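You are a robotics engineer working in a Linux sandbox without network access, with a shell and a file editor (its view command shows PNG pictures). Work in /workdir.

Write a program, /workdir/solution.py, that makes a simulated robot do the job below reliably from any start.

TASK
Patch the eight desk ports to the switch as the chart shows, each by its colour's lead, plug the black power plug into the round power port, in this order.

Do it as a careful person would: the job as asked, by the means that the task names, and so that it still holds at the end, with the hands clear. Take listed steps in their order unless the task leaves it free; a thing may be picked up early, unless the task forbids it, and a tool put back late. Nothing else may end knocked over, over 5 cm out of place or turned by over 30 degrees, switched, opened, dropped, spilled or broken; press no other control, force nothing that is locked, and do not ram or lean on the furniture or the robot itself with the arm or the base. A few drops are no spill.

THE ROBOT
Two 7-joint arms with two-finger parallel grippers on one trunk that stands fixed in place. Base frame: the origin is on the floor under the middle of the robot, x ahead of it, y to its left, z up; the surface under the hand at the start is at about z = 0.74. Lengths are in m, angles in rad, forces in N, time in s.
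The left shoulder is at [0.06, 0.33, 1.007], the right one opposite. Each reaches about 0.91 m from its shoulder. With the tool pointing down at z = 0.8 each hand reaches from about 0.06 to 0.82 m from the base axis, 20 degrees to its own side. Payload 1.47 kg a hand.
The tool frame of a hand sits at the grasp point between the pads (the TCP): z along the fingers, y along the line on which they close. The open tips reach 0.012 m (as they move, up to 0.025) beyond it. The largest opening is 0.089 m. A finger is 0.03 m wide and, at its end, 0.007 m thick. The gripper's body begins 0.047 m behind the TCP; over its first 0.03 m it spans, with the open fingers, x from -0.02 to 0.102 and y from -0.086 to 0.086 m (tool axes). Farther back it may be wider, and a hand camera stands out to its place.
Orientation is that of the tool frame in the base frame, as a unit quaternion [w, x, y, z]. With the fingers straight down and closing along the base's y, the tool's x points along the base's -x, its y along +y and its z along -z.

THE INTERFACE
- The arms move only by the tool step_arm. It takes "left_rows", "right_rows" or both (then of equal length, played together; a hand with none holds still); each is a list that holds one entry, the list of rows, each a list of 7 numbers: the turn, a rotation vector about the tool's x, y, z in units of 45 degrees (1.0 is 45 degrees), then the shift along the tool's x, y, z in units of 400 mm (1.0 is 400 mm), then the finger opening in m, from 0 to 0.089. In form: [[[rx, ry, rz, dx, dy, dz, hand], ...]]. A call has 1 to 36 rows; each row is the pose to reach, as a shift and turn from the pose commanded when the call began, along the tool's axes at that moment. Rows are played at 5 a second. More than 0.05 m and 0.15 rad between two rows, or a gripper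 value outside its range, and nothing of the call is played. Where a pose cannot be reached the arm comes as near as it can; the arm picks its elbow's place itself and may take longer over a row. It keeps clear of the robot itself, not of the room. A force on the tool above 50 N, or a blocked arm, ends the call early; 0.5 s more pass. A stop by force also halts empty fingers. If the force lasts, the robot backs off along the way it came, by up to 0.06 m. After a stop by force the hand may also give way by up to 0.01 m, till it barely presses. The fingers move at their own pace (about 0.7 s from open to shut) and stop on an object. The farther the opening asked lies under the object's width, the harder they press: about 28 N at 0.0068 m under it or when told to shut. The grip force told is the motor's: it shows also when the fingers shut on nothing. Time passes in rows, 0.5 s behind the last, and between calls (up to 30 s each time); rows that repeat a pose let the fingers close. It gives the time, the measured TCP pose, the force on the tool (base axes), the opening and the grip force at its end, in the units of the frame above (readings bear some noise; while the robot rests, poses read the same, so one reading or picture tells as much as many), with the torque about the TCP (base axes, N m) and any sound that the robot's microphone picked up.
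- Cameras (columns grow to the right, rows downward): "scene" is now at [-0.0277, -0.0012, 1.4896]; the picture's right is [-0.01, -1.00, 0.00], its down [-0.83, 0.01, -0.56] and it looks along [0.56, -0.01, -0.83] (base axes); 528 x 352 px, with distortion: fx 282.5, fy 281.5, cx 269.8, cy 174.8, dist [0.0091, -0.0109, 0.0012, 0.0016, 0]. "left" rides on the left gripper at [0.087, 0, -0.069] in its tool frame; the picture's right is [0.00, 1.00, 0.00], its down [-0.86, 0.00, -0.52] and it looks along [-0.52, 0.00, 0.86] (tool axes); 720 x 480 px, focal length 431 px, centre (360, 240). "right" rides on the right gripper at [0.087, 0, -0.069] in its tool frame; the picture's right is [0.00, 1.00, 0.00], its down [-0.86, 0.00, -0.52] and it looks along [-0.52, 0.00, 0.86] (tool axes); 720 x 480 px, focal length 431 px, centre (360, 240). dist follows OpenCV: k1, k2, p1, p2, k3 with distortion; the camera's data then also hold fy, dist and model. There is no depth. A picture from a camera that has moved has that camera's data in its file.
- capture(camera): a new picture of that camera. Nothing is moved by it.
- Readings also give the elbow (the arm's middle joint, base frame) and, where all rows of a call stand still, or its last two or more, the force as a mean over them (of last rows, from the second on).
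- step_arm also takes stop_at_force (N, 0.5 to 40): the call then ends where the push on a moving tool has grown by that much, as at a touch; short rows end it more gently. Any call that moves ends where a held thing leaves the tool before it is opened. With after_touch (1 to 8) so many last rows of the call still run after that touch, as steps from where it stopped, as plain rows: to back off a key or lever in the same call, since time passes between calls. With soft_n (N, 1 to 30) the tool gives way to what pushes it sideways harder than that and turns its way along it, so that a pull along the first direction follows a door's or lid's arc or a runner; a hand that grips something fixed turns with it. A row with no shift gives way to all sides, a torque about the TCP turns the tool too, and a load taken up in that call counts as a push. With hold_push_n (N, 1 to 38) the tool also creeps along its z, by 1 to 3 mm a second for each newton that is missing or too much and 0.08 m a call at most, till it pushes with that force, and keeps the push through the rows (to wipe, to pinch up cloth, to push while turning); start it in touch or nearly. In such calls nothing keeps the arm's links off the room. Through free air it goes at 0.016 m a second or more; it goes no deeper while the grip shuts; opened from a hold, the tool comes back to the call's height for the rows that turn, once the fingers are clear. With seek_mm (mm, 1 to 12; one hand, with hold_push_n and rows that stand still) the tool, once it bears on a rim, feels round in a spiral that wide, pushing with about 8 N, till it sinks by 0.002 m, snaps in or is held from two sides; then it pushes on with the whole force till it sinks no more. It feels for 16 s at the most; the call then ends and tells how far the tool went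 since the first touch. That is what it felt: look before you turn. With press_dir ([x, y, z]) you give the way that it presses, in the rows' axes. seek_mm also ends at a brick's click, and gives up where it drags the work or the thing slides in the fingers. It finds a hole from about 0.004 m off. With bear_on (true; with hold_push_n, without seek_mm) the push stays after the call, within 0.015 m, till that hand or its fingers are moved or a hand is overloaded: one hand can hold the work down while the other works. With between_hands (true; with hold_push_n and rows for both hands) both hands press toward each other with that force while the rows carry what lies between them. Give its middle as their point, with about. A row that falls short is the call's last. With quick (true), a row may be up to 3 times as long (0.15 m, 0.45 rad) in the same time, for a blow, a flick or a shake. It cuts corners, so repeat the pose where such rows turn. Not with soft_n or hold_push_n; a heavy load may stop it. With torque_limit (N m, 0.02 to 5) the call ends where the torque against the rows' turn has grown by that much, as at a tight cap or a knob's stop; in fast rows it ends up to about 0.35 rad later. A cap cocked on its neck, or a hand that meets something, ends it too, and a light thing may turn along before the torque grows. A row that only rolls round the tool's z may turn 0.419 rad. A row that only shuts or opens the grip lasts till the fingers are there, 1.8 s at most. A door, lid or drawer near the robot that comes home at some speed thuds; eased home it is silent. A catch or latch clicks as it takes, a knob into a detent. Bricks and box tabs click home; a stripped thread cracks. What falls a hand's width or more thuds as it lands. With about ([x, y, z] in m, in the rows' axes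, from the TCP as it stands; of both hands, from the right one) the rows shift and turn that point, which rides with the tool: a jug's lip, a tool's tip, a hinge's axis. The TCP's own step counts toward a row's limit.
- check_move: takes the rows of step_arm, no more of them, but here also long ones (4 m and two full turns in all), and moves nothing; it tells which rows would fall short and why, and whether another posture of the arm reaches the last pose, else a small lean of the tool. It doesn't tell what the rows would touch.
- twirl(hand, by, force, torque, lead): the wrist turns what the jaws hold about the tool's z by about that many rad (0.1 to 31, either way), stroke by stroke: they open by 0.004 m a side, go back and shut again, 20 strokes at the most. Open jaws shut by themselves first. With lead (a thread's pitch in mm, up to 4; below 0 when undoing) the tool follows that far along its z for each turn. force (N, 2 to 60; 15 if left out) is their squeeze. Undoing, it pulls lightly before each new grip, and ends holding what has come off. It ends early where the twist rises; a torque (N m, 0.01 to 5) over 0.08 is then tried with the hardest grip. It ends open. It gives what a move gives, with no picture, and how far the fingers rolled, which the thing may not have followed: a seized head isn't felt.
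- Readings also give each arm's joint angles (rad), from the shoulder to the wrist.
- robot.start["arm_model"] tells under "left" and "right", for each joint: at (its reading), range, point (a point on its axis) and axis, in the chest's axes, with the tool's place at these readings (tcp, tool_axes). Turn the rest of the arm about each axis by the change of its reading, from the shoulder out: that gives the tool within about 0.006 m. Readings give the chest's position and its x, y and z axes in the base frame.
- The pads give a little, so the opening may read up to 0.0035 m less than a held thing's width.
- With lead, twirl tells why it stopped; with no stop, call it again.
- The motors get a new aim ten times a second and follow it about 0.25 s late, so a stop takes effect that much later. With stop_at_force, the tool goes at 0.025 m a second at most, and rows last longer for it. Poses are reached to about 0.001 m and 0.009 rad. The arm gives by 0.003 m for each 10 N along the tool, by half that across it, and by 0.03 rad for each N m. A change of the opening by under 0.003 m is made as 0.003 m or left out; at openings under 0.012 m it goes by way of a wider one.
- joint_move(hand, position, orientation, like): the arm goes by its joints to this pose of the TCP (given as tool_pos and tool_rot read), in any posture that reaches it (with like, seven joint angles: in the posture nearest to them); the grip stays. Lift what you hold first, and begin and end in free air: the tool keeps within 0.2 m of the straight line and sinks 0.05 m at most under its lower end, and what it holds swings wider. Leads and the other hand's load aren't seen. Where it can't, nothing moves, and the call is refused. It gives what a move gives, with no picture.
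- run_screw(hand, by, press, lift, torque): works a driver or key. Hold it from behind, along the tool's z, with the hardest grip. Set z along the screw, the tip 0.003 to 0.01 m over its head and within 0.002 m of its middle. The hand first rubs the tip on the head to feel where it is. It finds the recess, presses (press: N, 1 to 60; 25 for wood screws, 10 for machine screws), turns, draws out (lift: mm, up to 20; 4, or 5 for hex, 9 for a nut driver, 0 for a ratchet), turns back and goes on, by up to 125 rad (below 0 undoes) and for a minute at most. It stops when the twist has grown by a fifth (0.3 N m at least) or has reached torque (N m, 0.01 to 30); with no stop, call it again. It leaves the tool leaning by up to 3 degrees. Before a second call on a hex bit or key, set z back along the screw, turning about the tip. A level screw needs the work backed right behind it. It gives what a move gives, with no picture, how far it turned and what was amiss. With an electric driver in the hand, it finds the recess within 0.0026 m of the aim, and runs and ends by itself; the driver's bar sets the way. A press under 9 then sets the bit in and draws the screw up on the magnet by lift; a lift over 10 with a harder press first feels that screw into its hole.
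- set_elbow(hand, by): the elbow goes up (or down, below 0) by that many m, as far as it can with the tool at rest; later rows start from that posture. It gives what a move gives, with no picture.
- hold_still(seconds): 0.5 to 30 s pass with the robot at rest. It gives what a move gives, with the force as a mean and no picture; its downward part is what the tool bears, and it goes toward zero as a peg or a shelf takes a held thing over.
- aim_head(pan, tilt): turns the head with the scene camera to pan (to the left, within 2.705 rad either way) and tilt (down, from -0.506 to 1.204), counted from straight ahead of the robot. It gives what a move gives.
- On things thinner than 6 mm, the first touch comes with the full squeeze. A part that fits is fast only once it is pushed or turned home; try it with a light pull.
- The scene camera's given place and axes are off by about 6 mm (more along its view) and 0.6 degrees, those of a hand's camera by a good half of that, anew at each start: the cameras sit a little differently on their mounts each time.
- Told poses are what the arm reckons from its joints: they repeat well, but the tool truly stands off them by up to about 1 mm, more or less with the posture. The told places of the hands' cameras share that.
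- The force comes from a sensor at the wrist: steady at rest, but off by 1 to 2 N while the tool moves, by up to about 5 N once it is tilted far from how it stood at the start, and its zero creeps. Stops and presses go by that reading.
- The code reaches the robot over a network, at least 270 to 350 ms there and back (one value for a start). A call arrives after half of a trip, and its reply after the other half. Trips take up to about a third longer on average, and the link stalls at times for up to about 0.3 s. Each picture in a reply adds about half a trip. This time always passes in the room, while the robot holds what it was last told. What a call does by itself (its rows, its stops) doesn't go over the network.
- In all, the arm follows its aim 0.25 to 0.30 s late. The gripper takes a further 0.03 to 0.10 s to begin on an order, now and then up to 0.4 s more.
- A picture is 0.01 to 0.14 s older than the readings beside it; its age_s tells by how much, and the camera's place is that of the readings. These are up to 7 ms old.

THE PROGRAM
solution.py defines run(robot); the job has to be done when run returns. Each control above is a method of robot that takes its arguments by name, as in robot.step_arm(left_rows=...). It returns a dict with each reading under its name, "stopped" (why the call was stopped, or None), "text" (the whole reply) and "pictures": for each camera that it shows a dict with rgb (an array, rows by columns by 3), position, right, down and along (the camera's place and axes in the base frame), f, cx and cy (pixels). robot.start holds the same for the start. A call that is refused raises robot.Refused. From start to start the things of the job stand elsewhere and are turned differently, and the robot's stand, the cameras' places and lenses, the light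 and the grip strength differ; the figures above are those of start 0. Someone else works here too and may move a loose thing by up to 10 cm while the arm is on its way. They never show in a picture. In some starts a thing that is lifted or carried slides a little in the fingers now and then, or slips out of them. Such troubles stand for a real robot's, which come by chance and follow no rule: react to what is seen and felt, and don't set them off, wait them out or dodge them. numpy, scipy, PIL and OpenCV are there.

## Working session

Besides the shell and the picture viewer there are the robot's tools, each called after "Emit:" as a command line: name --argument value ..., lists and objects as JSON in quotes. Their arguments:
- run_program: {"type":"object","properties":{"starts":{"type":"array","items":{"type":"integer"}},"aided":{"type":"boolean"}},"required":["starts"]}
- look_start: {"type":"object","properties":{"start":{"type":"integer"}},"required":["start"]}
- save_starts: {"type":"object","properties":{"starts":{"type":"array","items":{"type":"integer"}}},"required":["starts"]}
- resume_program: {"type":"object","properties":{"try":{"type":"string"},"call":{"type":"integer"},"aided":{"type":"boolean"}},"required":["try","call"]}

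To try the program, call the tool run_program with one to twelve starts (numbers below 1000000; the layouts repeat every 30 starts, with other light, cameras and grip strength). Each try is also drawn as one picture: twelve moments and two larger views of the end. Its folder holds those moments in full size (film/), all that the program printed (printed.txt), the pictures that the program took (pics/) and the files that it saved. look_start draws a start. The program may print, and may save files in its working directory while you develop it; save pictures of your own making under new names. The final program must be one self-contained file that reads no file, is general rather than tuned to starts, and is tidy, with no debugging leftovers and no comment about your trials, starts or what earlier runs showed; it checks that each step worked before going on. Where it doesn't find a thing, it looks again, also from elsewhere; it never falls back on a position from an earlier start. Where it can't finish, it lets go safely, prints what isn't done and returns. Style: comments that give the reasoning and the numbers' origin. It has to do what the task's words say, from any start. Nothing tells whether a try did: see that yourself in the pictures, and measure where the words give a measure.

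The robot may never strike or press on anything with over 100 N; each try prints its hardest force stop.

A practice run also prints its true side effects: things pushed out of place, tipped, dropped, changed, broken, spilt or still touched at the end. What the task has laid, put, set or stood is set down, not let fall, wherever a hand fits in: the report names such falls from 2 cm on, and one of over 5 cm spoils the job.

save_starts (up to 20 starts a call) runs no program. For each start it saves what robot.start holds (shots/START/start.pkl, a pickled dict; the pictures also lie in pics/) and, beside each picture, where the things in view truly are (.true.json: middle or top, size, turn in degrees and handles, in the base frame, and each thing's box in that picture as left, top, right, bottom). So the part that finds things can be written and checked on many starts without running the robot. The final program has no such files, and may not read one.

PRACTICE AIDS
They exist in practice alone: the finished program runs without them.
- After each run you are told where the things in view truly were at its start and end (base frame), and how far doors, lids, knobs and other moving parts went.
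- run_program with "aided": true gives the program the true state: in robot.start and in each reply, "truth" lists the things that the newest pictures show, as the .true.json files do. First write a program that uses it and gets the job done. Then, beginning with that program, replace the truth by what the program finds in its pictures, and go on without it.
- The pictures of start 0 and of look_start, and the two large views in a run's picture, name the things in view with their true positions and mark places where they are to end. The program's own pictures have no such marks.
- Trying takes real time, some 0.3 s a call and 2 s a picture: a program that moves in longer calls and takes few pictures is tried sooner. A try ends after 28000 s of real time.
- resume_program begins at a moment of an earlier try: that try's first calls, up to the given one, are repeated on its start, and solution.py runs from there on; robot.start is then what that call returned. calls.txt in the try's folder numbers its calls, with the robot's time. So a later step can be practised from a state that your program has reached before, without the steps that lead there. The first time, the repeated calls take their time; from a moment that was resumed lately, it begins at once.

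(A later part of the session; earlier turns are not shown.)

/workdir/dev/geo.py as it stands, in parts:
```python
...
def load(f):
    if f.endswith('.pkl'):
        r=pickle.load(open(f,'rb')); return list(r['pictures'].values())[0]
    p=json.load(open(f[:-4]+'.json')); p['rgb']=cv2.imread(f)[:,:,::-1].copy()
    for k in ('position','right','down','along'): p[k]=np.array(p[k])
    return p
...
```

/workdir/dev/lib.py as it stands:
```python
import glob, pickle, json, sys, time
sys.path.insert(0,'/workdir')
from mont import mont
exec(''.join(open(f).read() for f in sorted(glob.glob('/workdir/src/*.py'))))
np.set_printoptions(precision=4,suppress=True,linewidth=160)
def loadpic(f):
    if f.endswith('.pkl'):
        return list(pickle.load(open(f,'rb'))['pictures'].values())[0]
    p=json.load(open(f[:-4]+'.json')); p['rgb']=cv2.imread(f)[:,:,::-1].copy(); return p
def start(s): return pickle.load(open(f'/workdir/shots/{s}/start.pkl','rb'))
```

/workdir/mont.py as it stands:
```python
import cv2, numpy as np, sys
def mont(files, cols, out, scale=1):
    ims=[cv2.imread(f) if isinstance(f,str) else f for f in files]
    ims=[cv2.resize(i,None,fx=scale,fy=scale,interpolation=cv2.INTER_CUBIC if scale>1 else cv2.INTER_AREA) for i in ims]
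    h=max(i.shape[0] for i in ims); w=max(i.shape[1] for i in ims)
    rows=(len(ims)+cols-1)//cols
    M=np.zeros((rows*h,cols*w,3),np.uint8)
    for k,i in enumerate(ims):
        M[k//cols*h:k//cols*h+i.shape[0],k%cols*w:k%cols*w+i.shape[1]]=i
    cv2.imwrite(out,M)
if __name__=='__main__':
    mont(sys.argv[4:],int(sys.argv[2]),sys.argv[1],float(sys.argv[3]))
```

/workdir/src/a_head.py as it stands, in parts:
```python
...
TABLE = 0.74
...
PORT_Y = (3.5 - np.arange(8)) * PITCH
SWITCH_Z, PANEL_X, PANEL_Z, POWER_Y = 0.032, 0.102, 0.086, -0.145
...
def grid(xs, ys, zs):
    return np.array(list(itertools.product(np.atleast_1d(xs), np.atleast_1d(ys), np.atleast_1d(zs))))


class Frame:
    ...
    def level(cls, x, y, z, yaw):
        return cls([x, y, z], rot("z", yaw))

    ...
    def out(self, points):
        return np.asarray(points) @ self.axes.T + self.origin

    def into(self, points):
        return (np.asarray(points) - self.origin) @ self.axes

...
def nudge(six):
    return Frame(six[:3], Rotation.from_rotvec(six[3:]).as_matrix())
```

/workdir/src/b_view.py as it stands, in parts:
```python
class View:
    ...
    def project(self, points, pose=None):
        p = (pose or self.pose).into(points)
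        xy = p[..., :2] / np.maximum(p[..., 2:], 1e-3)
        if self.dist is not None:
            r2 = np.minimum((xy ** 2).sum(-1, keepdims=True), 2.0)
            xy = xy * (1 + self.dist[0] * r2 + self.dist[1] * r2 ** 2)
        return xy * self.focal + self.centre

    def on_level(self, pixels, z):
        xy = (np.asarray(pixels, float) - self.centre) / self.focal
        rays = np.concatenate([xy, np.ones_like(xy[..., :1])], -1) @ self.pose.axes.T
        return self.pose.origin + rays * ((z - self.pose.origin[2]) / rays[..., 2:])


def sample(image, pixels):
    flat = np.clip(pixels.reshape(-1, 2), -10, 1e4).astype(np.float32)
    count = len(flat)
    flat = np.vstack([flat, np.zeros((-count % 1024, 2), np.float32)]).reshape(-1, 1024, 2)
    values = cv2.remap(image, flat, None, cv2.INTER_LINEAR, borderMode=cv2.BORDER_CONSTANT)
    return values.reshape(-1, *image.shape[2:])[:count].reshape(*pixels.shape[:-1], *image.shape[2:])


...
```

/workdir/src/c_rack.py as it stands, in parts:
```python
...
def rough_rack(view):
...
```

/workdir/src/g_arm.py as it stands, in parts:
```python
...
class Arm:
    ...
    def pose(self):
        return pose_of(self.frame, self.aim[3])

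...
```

```bash
cd /workdir && python3 - <<'E'
exec(open('dev/lib.py').read())
s=start(0)
print(s.keys())
m=s['arm_model']
print(json.dumps(m,default=lambda x:x.tolist())[:3500])
print(s['text'][:1500])
for k in range(0,30,1):
    s=start(k); print(k,np.round(s['left_joint angles'],2),np.round(s['right_joint angles'],2),s['left_tool_pos'],s['right_tool_pos'],s['chest position'])
E
```

```text
dict_keys(['stopped', 'text', 'clock', 'left_tool_pos', 'left_tool_rot', 'left_contact_force', 'left_torque', 'left_gripper_width', 'left_finger_force', 'left_joint angles', 'left_elbow', 'right_tool_pos', 'right_tool_rot', 'right_contact_force', 'right_torque', 'right_gripper_width', 'right_finger_force', 'right_joint angles', 'right_elbow', 'chest position', 'chest axes', 'head pan, tilt', 'pictures', 'arm_model'])
{"left": {"at": [0.65973, -0.36844, -0.26861, 2.12284, -0.09687, 1.3748, -2.71364], "range": [[-3.05433, 3.05433], [-2.02458, 2.05949], [-3.05433, 3.05433], [-0.05236, 3.15905], [-3.05433, 3.05433], [-1.65806, 3.10669], [-3.05433, 3.05433]], "point": [[0.06, 0.33, 0.0], [0.06, 0.33, 0.0], [-0.0234, 0.3947, 0.2733], [0.0225, 0.3767, 0.2916], [0.345, 0.2381, 0.3009], [0.345, 0.2381, 0.3009], [0.4142, 0.2065, 0.204]], "axis": [[0.0, 0.0, -1.0], [0.6129, 0.7902, 0.0], [0.2845, -0.2207, -0.9329], [0.3953, 0.9136, -0.0955], [-0.8928, 0.4066, 0.1937], [0.4143, 0.9101, -0.0007], [-0.0007, 0.0011, 1.0]], "slides": [false, false, false, false, false, false, false], "tcp": [0.4143, 0.2064, 0.0542], "tool_axes": [[-1.0, -0.0008, -0.0007], [-0.0008, 1.0, -0.0011], [0.0007, -0.0011, -1.0]]}, "right": {"at": [1.45683, -0.46059, -0.84422, 2.01132, -0.34331, 1.45351, -2.43596], "range": [[-3.05433, 3.05433], [-2.02458, 2.05949], [-3.05433, 3.05433], [-0.05236, 3.15905], [-3.05433, 3.05433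], [-1.65806, 3.10669], [-3.05433, 3.05433]], "point": [[0.06, -0.33, 0.0], [0.06, -0.33, 0.0], [0.0452, -0.4594, 0.2625], [0.0877, -0.4328, 0.278], [0.3693, -0.2257, 0.3112], [0.3693, -0.2257, 0.3112], [0.4273, -0.1763, 0.2143]], "axis": [[0.0, 0.0, 1.0], [-0.9935, 0.1137, 0.0], [-0.0505, -0.4417, 0.8958], [-0.5839, 0.7407, 0.3323], [0.7544, 0.6463, -0.1149], [-0.6508, 0.7593, -0.0022], [0.003, -0.0003, -1.0]], "slides": [false, false, false, false, false, false, false], "tcp": [0.4278, -0.1763, 0.0645], "tool_axes": [[-1.0, -0.003, -0.003], [-0.003, 1.0, -0.0003], [0.003, -0.0003, -1.0]]}}
clock: 0.0
left_tool_pos: [0.4143, 0.2066, 1.0612]
left_tool_rot: [0.0, -0.001, 1.0, -0.001]
left_contact_force: [0.0, 0.0, 0.0]
left_torque: [0.0, 0.0, 0.0]
left_gripper_width: 0.0887
left_finger_force: 0.1
left_joint angles: [0.66, -0.368, -0.269, 2.122, -0.096, 1.375, -2.714]
left_elbow: [0.022, 0.377, 1.299]
right_tool_pos: [0.4279, -0.1761, 1.0715]
right_tool_rot: [0.002, -0.002, 1.0, 0.0]
right_contact_force: [0.0, 0.0, 0.0]
right_torque: [0.0, 0.0, 0.0]
right_gripper_width: 0.0887
right_finger_force: 0.1
right_joint angles: [1.457, -0.461, -0.845, 2.011, -0.344, 1.454, -2.436]
right_elbow: [0.088, -0.4329, 1.2851]
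chest position: [-0.0001, -0.0, 1.0071]
chest axes: [[1.0, 0.0004, 0.0], [-0.0004, 1.0, 0.0], [0.0, 0.0, 1.0]]
head pan, tilt: [-0.016, 0.976]
0 [ 0.66 -0.37 -0.27  2.12 -0.1   1.38 -2.71] [ 1.46 -0.46 -0.84  2.01 -0.34  1.45 -2.44] [0.4143, 0.2066, 1.0612] [0.4279, -0.1761, 1.0715] [-0.0001, -0.0, 1.0071]
1 [ 1.07 -0.49 -0.4   2.07 -0.18  1.52 -2.42] [ 1.03 -0.46 -0.37  2.09 -0.16  1.48 -2.44] [0.3597, 0.1566, 1.1017] [0.3625, -0.1463, 1.0914] [-0.0, 0.0, 1.0069]
2 [ 1.07 -0.44 -0.4   2.05 -0.16  1.5  -2.42] [ 1.44 -0.49 -0.82  2.   -0.35  1.5  -2.44] [0.3655, 0.1424, 1.0978] [0.4236, -0.186, 1.0833] [-0.0002, 0.0001, 1.0069]
3 [-0.64 -0.28 -0.29  2.05 -0.08  1.36  2.24] [ 0.83 -0.3  -0.17  1.99 -0.05  1.44 -2.47] [0.2845, 0.6617, 1.058] [0.3785, -0.1012, 1.089] [0.0002, -0.0, 1.0069]
4 [ 0.46  0.11  0.21  1.59 -0.02  1.45 -2.46] [-1.17 -0.27  0.74  2.    0.19  1.34  2.66] [0.4626, 0.0182, 1.081] [0.4616, -0.4655, 1.0503] [0.0001, -0.0, 1.007]
5 [ 1.5  -0.62 -0.83  2.   -0.44  1.59 -2.38] [ 0.83 -0.31 -0.17  2.01 -0.05  1.44 -2.48] [0.4128, 0.209, 1.0963] [0.3772, -0.1043, 1.0864] [0.0001, -0.0, 1.0069]
6 [ 0.6  -0.5  -0.27  2.11 -0.13  1.51 -2.78] [ 0.97 -0.17 -0.44  1.98 -0.08  1.31 -2.6 ] [0.3876, 0.2536, 1.1003] [0.4448, -0.1293, 1.0447] [-0.0003, -0.0, 1.007]
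7 [ 0.9  -0.5  -0.29  2.09 -0.14  1.54 -2.49] [ 0.53 -0.06  0.    2.    0.    1.21 -2.6 ] [0.353, 0.1697, 1.1079] [0.4528, -0.0954, 1.006] [0.0, 0.0001, 1.0068]
8 [ 0.68 -0.3  -0.26  2.15 -0.08  1.28 -2.69] [ 1.03 -0.46 -0.37  2.11 -0.17  1.47 -2.44] [0.425, 0.1839, 1.0325] [0.3622, -0.1489, 1.0861] [0.0001, -0.0001, 1.007]
9 [ 0.86 -0.5  -0.56  2.13 -0.26  1.45 -2.75] [ 0.51  0.02  0.1   1.82 -0.    1.3  -2.53] [0.4159, 0.2821, 1.0719] [0.4597, -0.0528, 1.036] [0.0, -0.0001, 1.0071]
10 [ 0.64 -0.41 -0.27  2.13 -0.11  1.41 -2.73] [ 1.12 -0.51 -0.44  2.1  -0.21  1.51 -2.4 ] [0.4073, 0.2207, 1.0701] [0.3587, -0.1576, 1.0946] [0.0, -0.0001, 1.0069]
11 [ 1.22 -0.41 -0.87  2.04 -0.32  1.39 -2.69] [-0.22  0.14 -0.53  1.66  0.08  1.36  2.38] [0.4625, 0.2591, 1.0524] [0.4518, -0.6662, 1.0476] [0.0001, 0.0, 1.0069]
12 [ 0.68 -0.25 -0.25  2.18 -0.06  1.2  -2.67] [ 1.38 -0.6  -0.81  2.16 -0.43  1.44 -2.41] [0.4312, 0.1681, 1.0063] [0.41, -0.2145, 1.0469] [0.0001, -0.0002, 1.0069]
13 [ 0.66 -0.39 -0.27  2.15 -0.1   1.36 -2.72] [ 1.07 -0.52 -0.41  2.08 -0.2   1.55 -2.42] [0.4115, 0.2124, 1.0542] [0.355, -0.1658, 1.1072] [-0.0001, -0.0, 1.007]
14 [ 1.16 -0.45 -0.89  2.2  -0.36  1.26 -2.7 ] [ 0.52 -0.    0.07  1.84  0.    1.3  -2.56] [0.4539, 0.2819, 1.0036] [0.4584, -0.0649, 1.0379] [0.0, 0.0, 1.007]
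15 [-0.69 -0.31  0.51  2.17  0.16  1.24  2.9 ] [ 0.45  0.11  0.23  1.65 -0.03  1.39 -2.46] [0.4566, 0.3733, 1.0153] [0.4627, -0.015, 1.0589] [-0.0, 0.0001, 1.007]
16 [ 0.68 -0.25 -0.25  2.18 -0.06  1.21 -2.68] [ 1.51 -0.38 -0.91  2.02 -0.3   1.37 -2.44] [0.4305, 0.1676, 1.0069] [0.4376, -0.1524, 1.0487] [0.0001, -0.0, 1.0069]
17 [-0.85 -0.36  0.49  1.95  0.17  1.52  2.75] [ 0.47  0.11  0.2   1.55 -0.02  1.48 -2.48] [0.4348, 0.4188, 1.1077] [0.4621, -0.0217, 1.094] [0.0001, 0.0001, 1.0069]
18 [ 0.65 -0.36 -0.26  2.04 -0.09  1.45 -2.72] [ 1.02 -0.43 -0.36  2.05 -0.15  1.5  -2.44] [0.4146, 0.2058, 1.0886] [0.3654, -0.1416, 1.0984] [-0.0001, 0.0001, 1.0069]
19 [ 0.57 -0.58 -0.29  2.22 -0.16  1.48 -2.8 ] [ 1.45 -0.3  -0.88  2.04 -0.24  1.31 -2.48] [0.3715, 0.2755, 1.0793] [0.4405, -0.1421, 1.0338] [-0.0001, 0.0001, 1.007]
20 [ 0.9  -0.49 -0.29  2.08 -0.13  1.54 -2.49] [ 0.76 -0.23 -0.09  1.97 -0.02  1.4  -2.46] [0.3545, 0.1659, 1.1083] [0.3837, -0.0786, 1.0764] [-0.0, 0.0, 1.0071]
21 [ 1.09 -0.44 -0.68  2.   -0.27  1.5  -2.67] [ 1.51 -0.35 -0.9   1.97 -0.27  1.4  -2.45] [0.4337, 0.2487, 1.0938] [0.4398, -0.1469, 1.0626] [0.0001, 0.0, 1.0072]
22 [-1.62  0.62  1.9   2.03 -0.6   1.38 -2.66] [ 0.62 -0.17  0.06  1.87  0.01  1.44 -2.45] [0.499, 0.3347, 1.0061] [0.3879, -0.0546, 1.0896] [0.0, 0.0002, 1.0068]
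23 [-0.56 -0.28 -0.28  2.02 -0.08  1.39  2.33] [ 0.83 -0.29 -0.18  2.   -0.05  1.43 -2.47] [0.3133, 0.64, 1.0694] [0.379, -0.0993, 1.083] [-0.0001, -0.0, 1.0072]
24 [ 1.3  -0.63 -0.96  2.23 -0.52  1.34 -2.57] [ 1.03 -0.36 -0.35  1.99 -0.12  1.5  -2.43] [0.4408, 0.2858, 1.0017] [0.372, -0.1204, 1.1028] [0.0001, 0.0, 1.0071]
25 [-0.55 -0.27 -0.27  1.91 -0.07  1.49  2.34] [ 0.65 -0.12 -0.13  1.99 -0.02  1.27 -2.62] [0.3181, 0.6363, 1.1053] [0.4481, -0.1158, 1.0288] [0.0001, 0.0, 1.0069]
26 [ 0.7  -0.2  -0.23  2.09 -0.05  1.25 -2.65] [ 1.5  -0.4  -0.89  2.03 -0.32  1.38 -2.44] [0.439, 0.1475, 1.0221] [0.4351, -0.1587, 1.0513] [0.0001, -0.0001, 1.0069]
27 [ 0.68 -0.27 -0.24  2.   -0.07  1.4  -2.68] [ 1.67 -0.64 -1.16  2.11 -0.59  1.36 -2.4 ] [0.4299, 0.1726, 1.074] [0.4665, -0.2286, 1.0] [0.0003, 0.0001, 1.007]
28 [ 0.64 -0.43 -0.29  2.22 -0.12  1.34 -2.73] [ 1.02 -0.42 -0.36  2.04 -0.14  1.5  -2.44] [0.4028, 0.2281, 1.0449] [0.3668, -0.1372, 1.0992] [0.0, -0.0001, 1.007]
29 [ 1.14 -0.33 -0.76  1.96 -0.23  1.44 -2.7 ] [ 1.44 -0.42 -0.87  2.11 -0.33  1.32 -2.44] [0.4601, 0.2344, 1.0786] [0.431, -0.1672, 1.0275] [-0.0001, -0.0, 1.0069]
```

```bash
cd /workdir && sed -i 's/^SWITCH_Z, PANEL_X, PANEL_Z, POWER_Y = .*/SWITCH_Z, PANEL_X, PANEL_Z, POWER_Y = 0.032, 0.105, 0.085, -0.145/' src/a_head.py && python3 - <<'E'
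exec(open('dev/lib.py').read())
ims=[]
for s in (47,34):
    d=pickle.load(open(f'runs/010_start{s}/data.pkl','rb'))
    ims+= [cv2.resize(d['scene'][0]['rgb'][:,:,::-1].copy(),(720,480),interpolation=cv2.INTER_CUBIC), d['lchart'][0]['rgb'][:,:,::-1].copy(), d['lo2'][0]['rgb'][:,:,::-1].copy(), d['ro2'][0]['rgb'][:,:,::-1].copy()]
mont(ims,2,'v/a.png',1)
E
```

```text
(no output)
```

View /workdir/v/a.png

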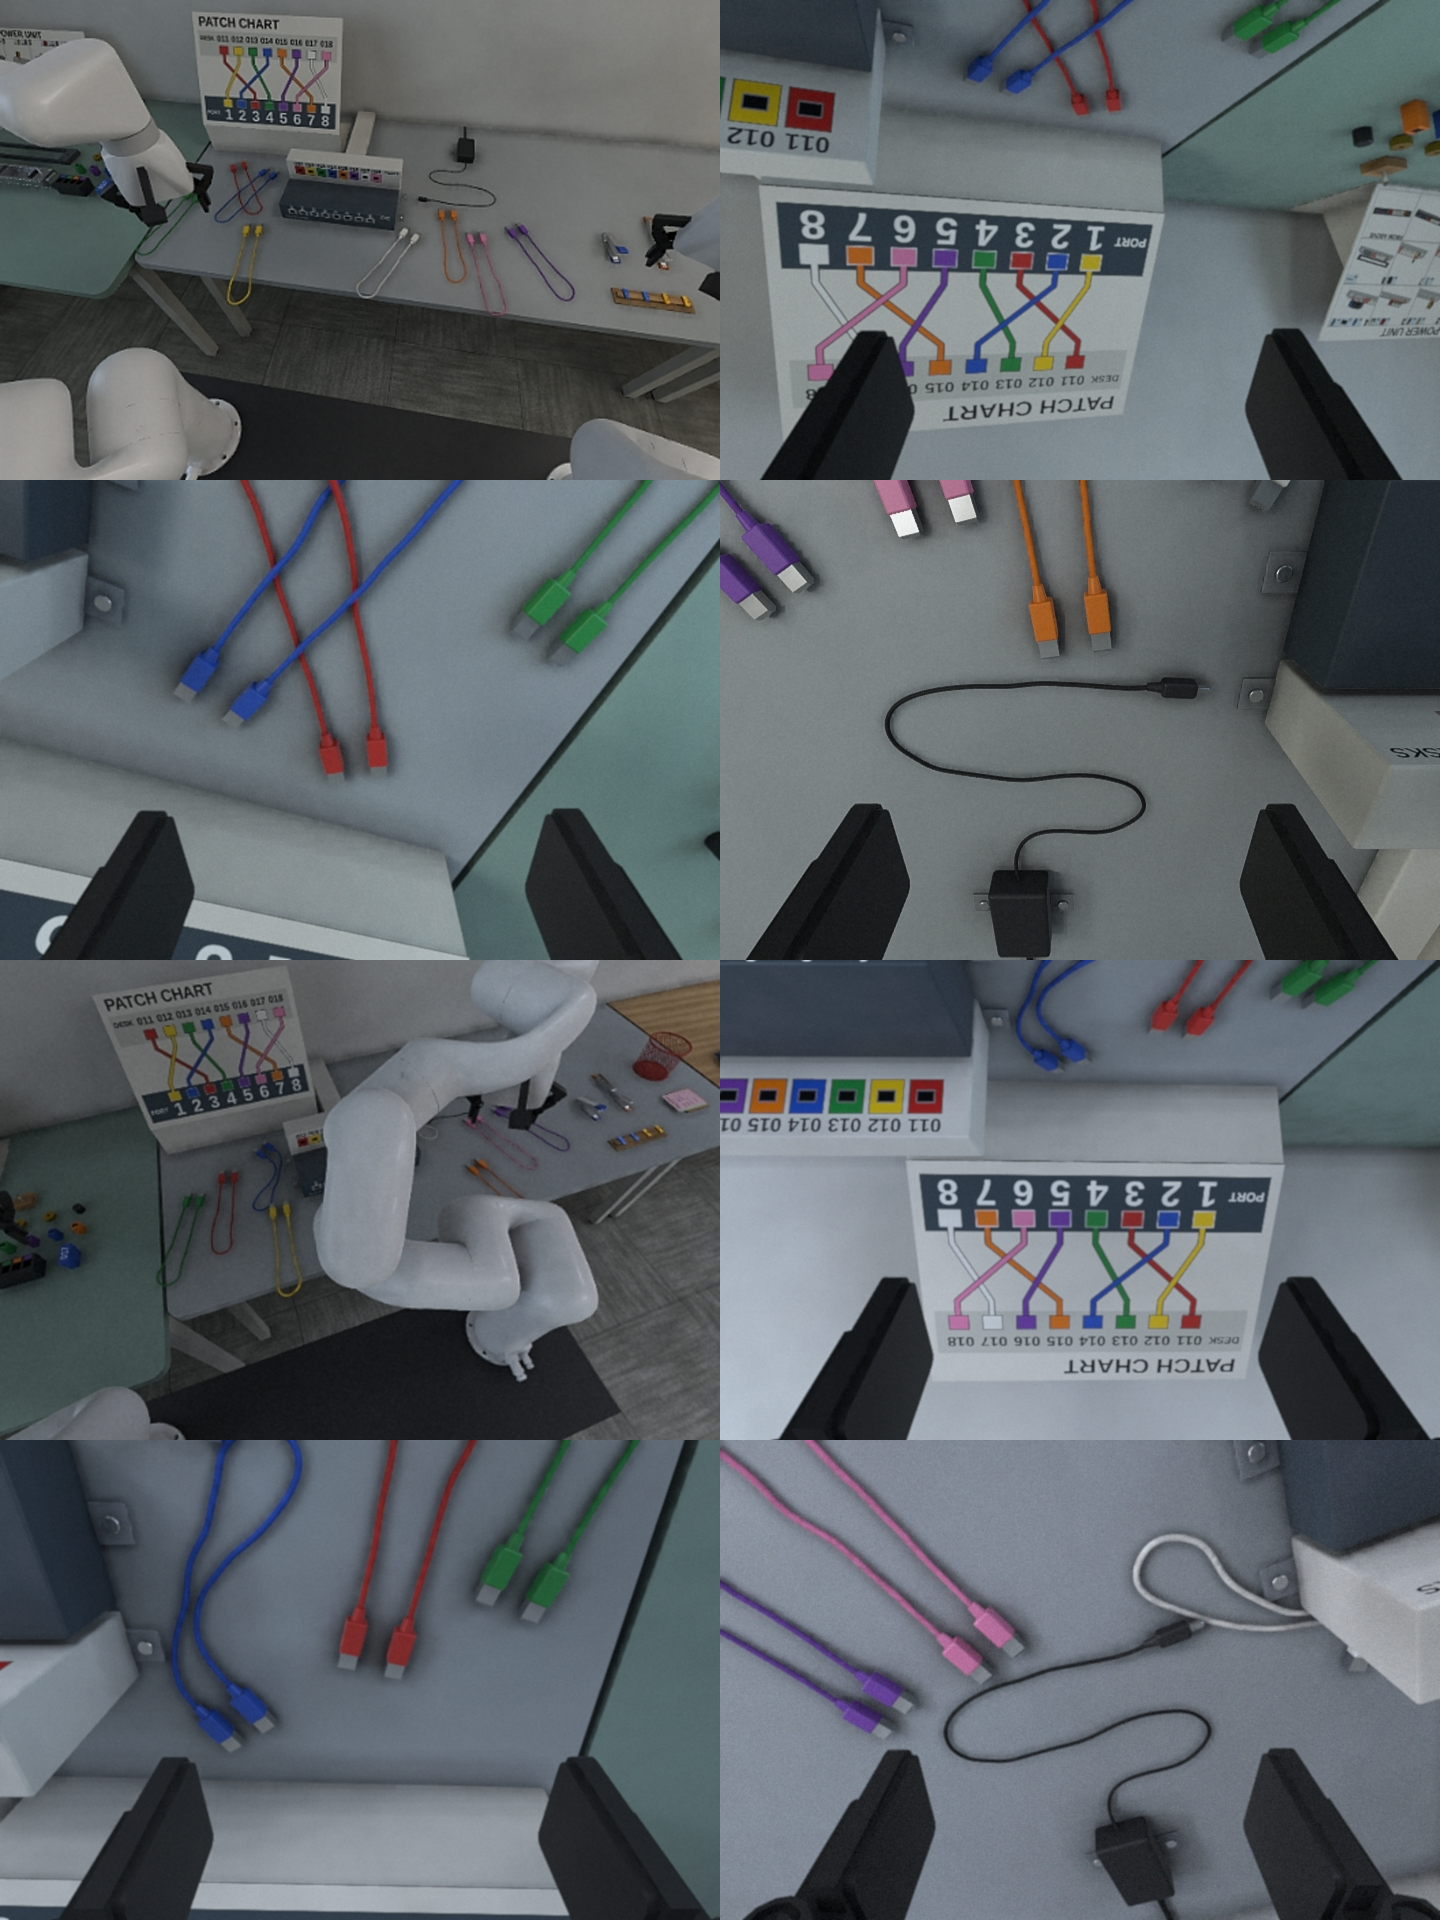

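```bash
cd /workdir && cat > dev/t3.py <<'E'
exec(open('dev/lib.py').read())
E={47:([0.5988,0.2152,TABLE,0.0001],[-0.2544,-0.4913,3.4211,1.7179,5.4098,5.9853]),34:([0.4998,-0.1843,TABLE,-0.0023],[-4.66,1.9766,1.7057,6.6927,4.6254,-1.3725])}
pts={47:dict(br=(40,185),bl=(444,214),tl=(403,414),base=(442,142),s1=(371,262),s8=(95,254),d1=(355,361)),34:dict(br=(187,201),bl=(564,203),tl=(525,417),base=(560,129),s1=(483,259),s8=(230,258),d1=(471,362))}
V={}
for s in E:
    d=pickle.load(open(f'runs/010_start{s}/data.pkl','rb'))
    v=View(d['lchart'][0],np.array(E[s][1])/1000); rack=Frame.level(*E[s][0]); V[s]=(v,rack)
    print(s,'base',rack.into(v.on_level(pts[s]['base'],TABLE)), rack.into(v.pose.origin))
    for k in pts[s]:
        a=rack.into(v.pose.origin); b=rack.into(v.on_level(pts[s][k],0.9))
        print('  ',k,[ (a+(b-a)*(x-a[0])/(b[0]-a[0])).round(3) for x in (0.2,0.23,0.26,0.29)])
d=pickle.load(open(f'runs/010_start34/data.pkl','rb'))
v=View(d['lo2'][0],np.array(E[34][1])/1000); print(V[34][1].into(v.on_level([(546,348),(70,335)],TABLE)))
d=pickle.load(open(f'runs/010_start47/data.pkl','rb'))
v=View(d['lo2'][0],np.array(E[47][1])/1000); print(V[47][1].into(v.on_level([(443,373),(0,258)],TABLE)))
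ims=[]
for s in range(30):
    st=start(s); v=View(st['pictures']['scene']); sc,rack=rough_rack(v)
    ys=np.arange(0.55,-0.1,-0.002); zs=np.arange(0.5,-0.02,-0.002)
    P=np.stack(np.broadcast_arrays(0.26,ys[None],zs[:,None]),-1)
    ims.append(np.clip(sample(v.rgb,v.project(rack.out(P)))[:,:,::-1]*1.3,0,255).astype(np.uint8))
mont(ims,6,'v/a.png',0.75)
E
python3 dev/t3.py
```

```text
47 base [0.2543 0.4532 0.    ] [-0.1963  0.1836  0.22  ]
   br [array([0.2  , 0.052, 0.112]), array([0.23 , 0.042, 0.104]), array([0.26 , 0.032, 0.096]), array([0.29 , 0.022, 0.088])]
   bl [array([0.2  , 0.419, 0.109]), array([0.23 , 0.437, 0.101]), array([0.26 , 0.455, 0.092]), array([0.29 , 0.473, 0.084])]
   tl [array([0.2  , 0.365, 0.309]), array([0.23 , 0.378, 0.316]), array([0.26 , 0.392, 0.323]), array([0.29 , 0.406, 0.329])]
   base [array([0.2  , 0.421, 0.027]), array([0.23 , 0.439, 0.012]), array([ 0.26 ,  0.457, -0.003]), array([ 0.29 ,  0.475, -0.017])]
   s1 [array([0.2  , 0.334, 0.164]), array([0.23 , 0.346, 0.16 ]), array([0.26 , 0.357, 0.156]), array([0.29 , 0.368, 0.152])]
   s8 [array([0.2  , 0.095, 0.166]), array([0.23 , 0.089, 0.162]), array([0.26 , 0.082, 0.158]), array([0.29 , 0.075, 0.154])]
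   d1 [array([0.2  , 0.317, 0.258]), array([0.23 , 0.327, 0.261]), array([0.26 , 0.337, 0.264]), array([0.29 , 0.347, 0.267])]
34 base [0.2693 0.4621 0.    ] [-0.2057  0.2199  0.2214]
   br [array([0.2  , 0.056, 0.107]), array([0.23 , 0.044, 0.099]), array([0.26 , 0.032, 0.091]), array([0.29 , 0.02 , 0.082])]
   bl [array([0.2  , 0.424, 0.11 ]), array([0.23 , 0.439, 0.101]), array([0.26 , 0.454, 0.093]), array([0.29 , 0.469, 0.085])]
   tl [array([0.2  , 0.371, 0.307]), array([0.23 , 0.382, 0.313]), array([0.26 , 0.393, 0.32 ]), array([0.29 , 0.405, 0.326])]
   base [array([0.2  , 0.427, 0.032]), array([0.23 , 0.442, 0.018]), array([0.26 , 0.457, 0.004]), array([ 0.29 ,  0.473, -0.01 ])]
   s1 [array([0.2  , 0.341, 0.165]), array([0.23 , 0.35 , 0.161]), array([0.26 , 0.359, 0.156]), array([0.29 , 0.368, 0.152])]
   s8 [array([0.2  , 0.101, 0.163]), array([0.23 , 0.092, 0.159]), array([0.26 , 0.083, 0.155]), array([0.29 , 0.075, 0.151])]
   d1 [array([0.2  , 0.325, 0.259]), array([0.23 , 0.333, 0.262]), array([0.26 , 0.341, 0.265]), array([0.29 , 0.348, 0.268])]
[[0.2643 0.4592 0.    ]
 [0.2493 0.0618 0.    ]]
[[0.2526 0.4479 0.    ]
 [0.2636 0.0898 0.    ]]
```

View /workdir/v/a.png

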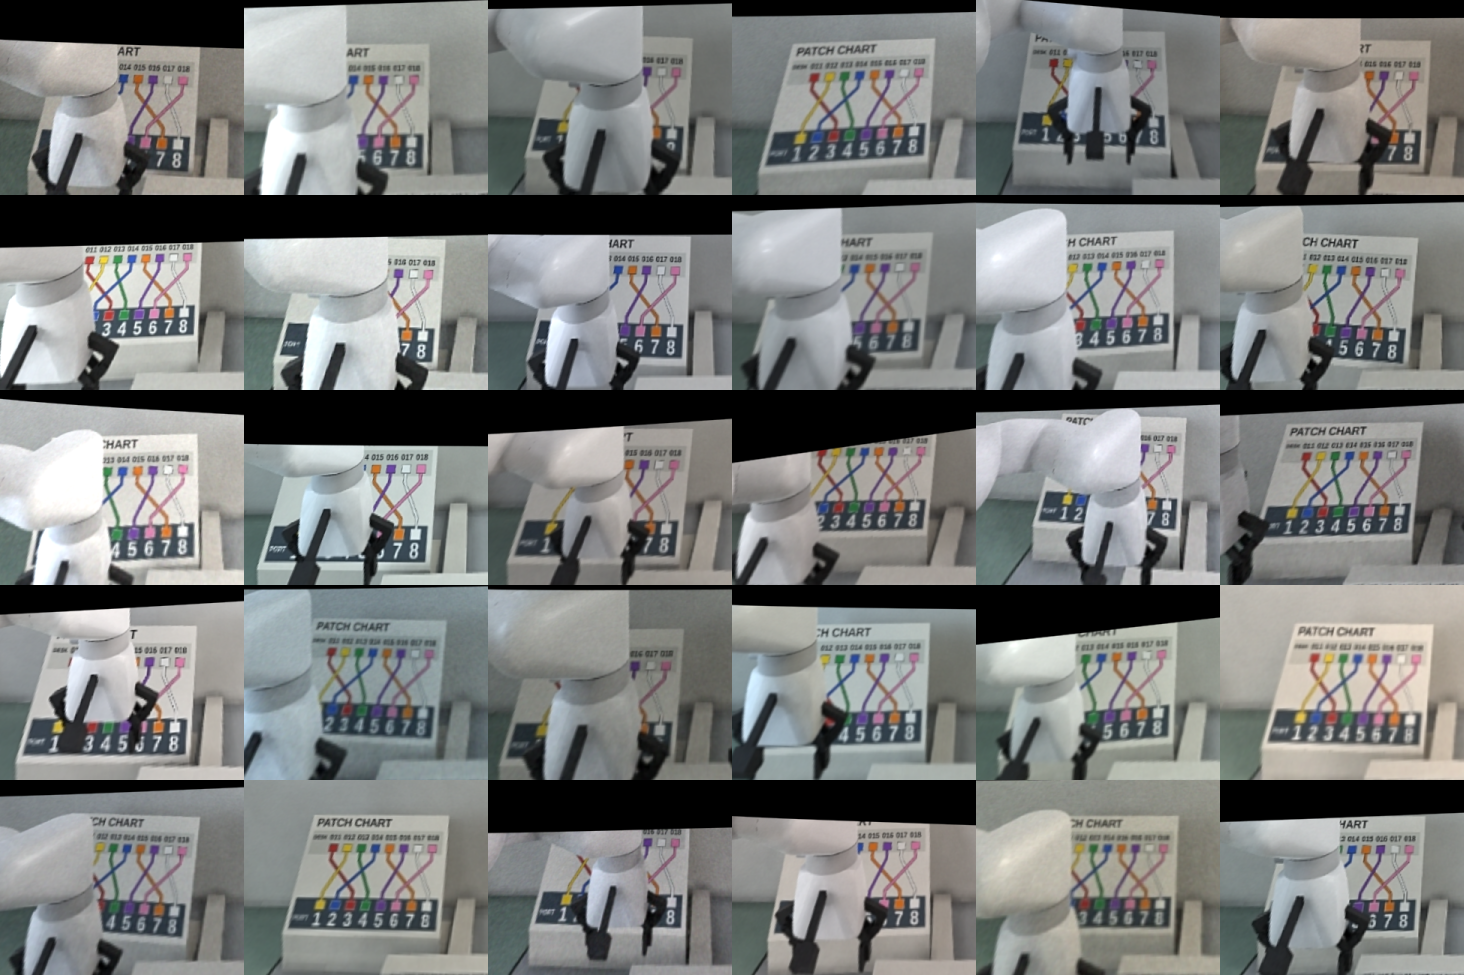

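```bash
cd /workdir && cat > src/d_calib.py <<'E'


SWITCH_PORTS, PANEL_PORTS = grid(0, PORT_Y, SWITCH_Z), grid(PANEL_X, PORT_Y, PANEL_Z)
POWER_PORT = np.array([0.0, POWER_Y, SWITCH_Z])
HOLE = np.array([0.0065, 0.0045])


def sight_port(view, rack, port, search):
    step = 0.00025
    ray = rack.into(view.pose.origin) - port
    if -ray[0] < 0.3 * np.linalg.norm(ray):
        return None
    margin = round(search / step)
    ys, zs = (np.arange(-n, n + 1) * step for n in np.round((HOLE + 0.002) / step) + margin)
    pixels = view.project(rack.out(port + np.stack(np.broadcast_arrays(0, ys, zs[:, None]), -1)))
    model = (np.abs(ys[margin:-margin]) > HOLE[0]) | (np.abs(zs[margin:-margin, None]) > HOLE[1])
    model = cv2.GaussianBlur(model.astype(np.float32), (0, 0), 1.5)
    score = cv2.matchTemplate(sample(np.sqrt(view.rgb.max(2)), pixels), model, cv2.TM_CCOEFF_NORMED)
    row, col = np.unravel_index(score.argmax(), score.shape)
    if score[row, col] < 0.8 or not (0 < row < 2 * margin and 0 < col < 2 * margin):
        return None
    if sample(view.free, pixels[row:row + model.shape[0], col:col + model.shape[1]]).min() < 0.99:
        return None
    peak = [(a - c) / (a - 2 * b + c) / 2 for a, b, c in (score[row, col - 1:col + 2], score[row - 1:row + 2, col])]
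    return port + np.array([0, col - margin + peak[0], row - margin + peak[1]]) * step


def calibrate(views, rack):
    error = np.zeros(6)
    for search in (0.008, 0.003):
        sightings = []
        for view in views:
            view.pose = view.told * nudge(error)
            for port in np.vstack([SWITCH_PORTS, PANEL_PORTS]):
                seen = sight_port(view, rack, port, search)
                if seen is not None:
                    sightings.append((view, port, view.project(rack.out(seen))))
        if len(sightings) < 20:
            return None

        def misses(x):
            place, mount = Frame.level(*x[:4]), nudge(x[4:])
            pixels = [view.project(place.out(port), view.told * mount) - pixel for view, port, pixel in sightings]
            return np.r_[np.ravel(pixels), (x[2] - TABLE) / 0.0005, x[4:7] / 0.005, x[7:] / 0.01]

        fit = least_squares(misses, np.r_[rack.origin, rack.yaw, error], loss="soft_l1", f_scale=0.5, x_scale=0.001)
        rack, error = Frame.level(*fit.x[:4]), fit.x[4:]
    return rack, error
E
cat > dev/t4.py <<'E'
exec(open('dev/lib.py').read())
for s in (34,47,20,26):
    d=pickle.load(open(f'runs/010_start{s}/data.pkl','rb'))
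    for h in 'lr':
      for keys in ([0,1,2,3,4,5],[0,1,2,3],[0,1,2,5],[0,1,2]):
        t=time.time()
        views=[View(d[f'{h}c{k}'][0],opening=0.089) for k in keys if f'{h}c{k}' in d]
        rack,e=calibrate(views,Frame.level(*d['rack']))
        print(s,h,len(views),np.r_[rack.origin,rack.yaw],e*1000,round(time.time()-t,1))
E
python3 dev/t4.py
```

```text
34 l 6 [ 0.5001 -0.184   0.7396  0.0036] [-4.9139  2.4032  1.5702  6.3467  7.2193 -3.7982] 3.2
34 l 4 [ 0.4993 -0.1842  0.7398 -0.0025] [-3.4987  2.598   0.7177  7.387   1.2375 -1.2197] 2.2
34 l 4 [ 0.4999 -0.1838  0.7394  0.0057] [-4.3704  2.0731  1.6241  6.157   6.4275 -5.3598] 2.0
34 l 3 [ 0.4992 -0.1835  0.7399 -0.0027] [-2.7088  2.8835  0.5389  8.1334  0.9213 -1.0551] 1.7
34 r 6 [ 0.4994 -0.184   0.7399 -0.0005] [-1.3501  1.4975 -5.353  -4.0272 -1.5711  3.9217] 3.3
34 r 4 [ 0.4989 -0.184   0.74    0.004 ] [-2.2963  1.6637 -5.717  -3.2284  2.1846  1.3581] 2.3
34 r 4 [ 0.4992 -0.184   0.7399 -0.0014] [-1.307   1.3503 -5.2926 -4.2377 -1.5641  4.3274] 2.0
34 r 3 [ 0.4988 -0.184   0.74    0.004 ] [-2.1424  1.6445 -5.6916 -3.1579  1.9351  1.3451] 1.7
47 l 6 [0.5991 0.2149 0.7399 0.0029] [-0.5293 -0.6563  3.3223  0.8235  5.749   5.2683] 3.1
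47 l 4 [ 0.5989  0.215   0.7401 -0.0006] [-0.2068 -0.1628  2.9454  2.0223  4.4707  7.7507] 2.3
47 l 4 [0.599  0.2146 0.7399 0.0026] [-0.9001 -0.7548  3.2524  0.7103  6.0408  5.6389] 2.0
47 l 3 [0.5988 0.2148 0.74   0.0014] [-0.4421 -0.5111  2.9702  1.4189  5.0221  6.4246] 1.8
47 r 5 [0.5986 0.2158 0.7399 0.0048] [ 0.9119  0.1775  3.5957  4.37    4.0989 -1.5202] 2.8
47 r 4 [0.5985 0.2158 0.7399 0.0036] [ 0.5291  0.0279  3.5027  4.1755  5.2526 -0.2773] 2.3
47 r 3 [0.5985 0.2155 0.74   0.0043] [ 0.1028  0.2556  3.4335  4.712   5.6328 -0.7414] 1.6
47 r 3 [0.5985 0.2155 0.74   0.0043] [ 0.1028  0.2556  3.4335  4.712   5.6328 -0.7414] 1.6
20 l 6 [ 0.5493  0.115   0.74   -0.    ] [-1.1266  0.1112 -6.1726 -1.7215 -3.5544 -3.0212] 2.9
20 l 4 [ 0.5492  0.115   0.74   -0.001 ] [-1.0108  0.1224 -6.2086 -1.6443 -4.254  -2.5577] 2.2
20 l 4 [0.5492 0.1152 0.7399 0.0003] [-0.9163 -0.0033 -6.152  -1.8602 -3.5625 -3.3745] 2.0
20 l 3 [ 0.5491  0.1154  0.74   -0.0005] [-0.5638  0.1845 -6.337  -1.3034 -4.3733 -2.9078] 1.7
20 r 6 [0.5496 0.1154 0.7391 0.0018] [ 0.5396 -1.1165 -5.2398 -4.0309 -1.1852 -2.7474] 3.1
20 r 4 [0.5494 0.1149 0.7399 0.0003] [ 0.248  -0.2707 -5.8178 -3.0785 -2.0402 -2.4131] 2.3
20 r 4 [0.5496 0.1154 0.7394 0.0025] [ 0.5813 -0.8571 -5.3221 -3.9049 -1.2816 -3.2823] 2.0
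20 r 3 [0.5494 0.1147 0.7399 0.0002] [-0.0219 -0.1771 -5.8651 -2.8268 -1.9713 -2.3671] 1.7
26 l 6 [0.4004 0.0148 0.74   0.0037] [-1.4532  0.9445  1.2663  1.2726  0.7268  5.8033] 3.1
26 l 4 [0.4004 0.0148 0.7401 0.0041] [-1.4305  1.0112  1.2376  1.4164  0.8793  5.613 ] 2.3
26 l 4 [0.4004 0.0147 0.7401 0.0039] [-1.5191  0.9925  1.1878  1.3747  0.7116  5.757 ] 2.0
26 l 3 [0.4005 0.0146 0.74   0.0043] [-1.7204  0.8832  1.3134  1.062   1.1127  5.4878] 1.8
26 r 6 [0.3987 0.0153 0.7399 0.0002] [-0.2665 -2.7448  1.1704 -0.263  -0.9723 -2.2868] 3.0
26 r 4 [0.3985 0.0153 0.7399 0.0007] [-0.5183 -2.6983  1.0546 -0.0747 -0.0208 -2.354 ] 2.3
26 r 4 [ 0.3986  0.015   0.74   -0.0002] [-0.6818 -2.5432  1.1031  0.1553 -0.7225 -2.0483] 1.9
26 r 3 [0.3985 0.015  0.74   0.0013] [-0.922  -2.4504  0.9981  0.4409  0.2664 -2.8317] 1.7
```

Emit:
save_starts --starts '[30,60,90,120]'

```text
shots/30: start.pkl, pics/000_scene.true.json, pics/000_right.true.json, pics/000_left.true.json
shots/60: start.pkl, pics/000_scene.true.json, pics/000_right.true.json, pics/000_left.true.json
shots/90: start.pkl, pics/000_scene.true.json, pics/000_right.true.json, pics/000_left.true.json
shots/120: start.pkl, pics/000_scene.true.json, pics/000_right.true.json, pics/000_left.true.json
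```

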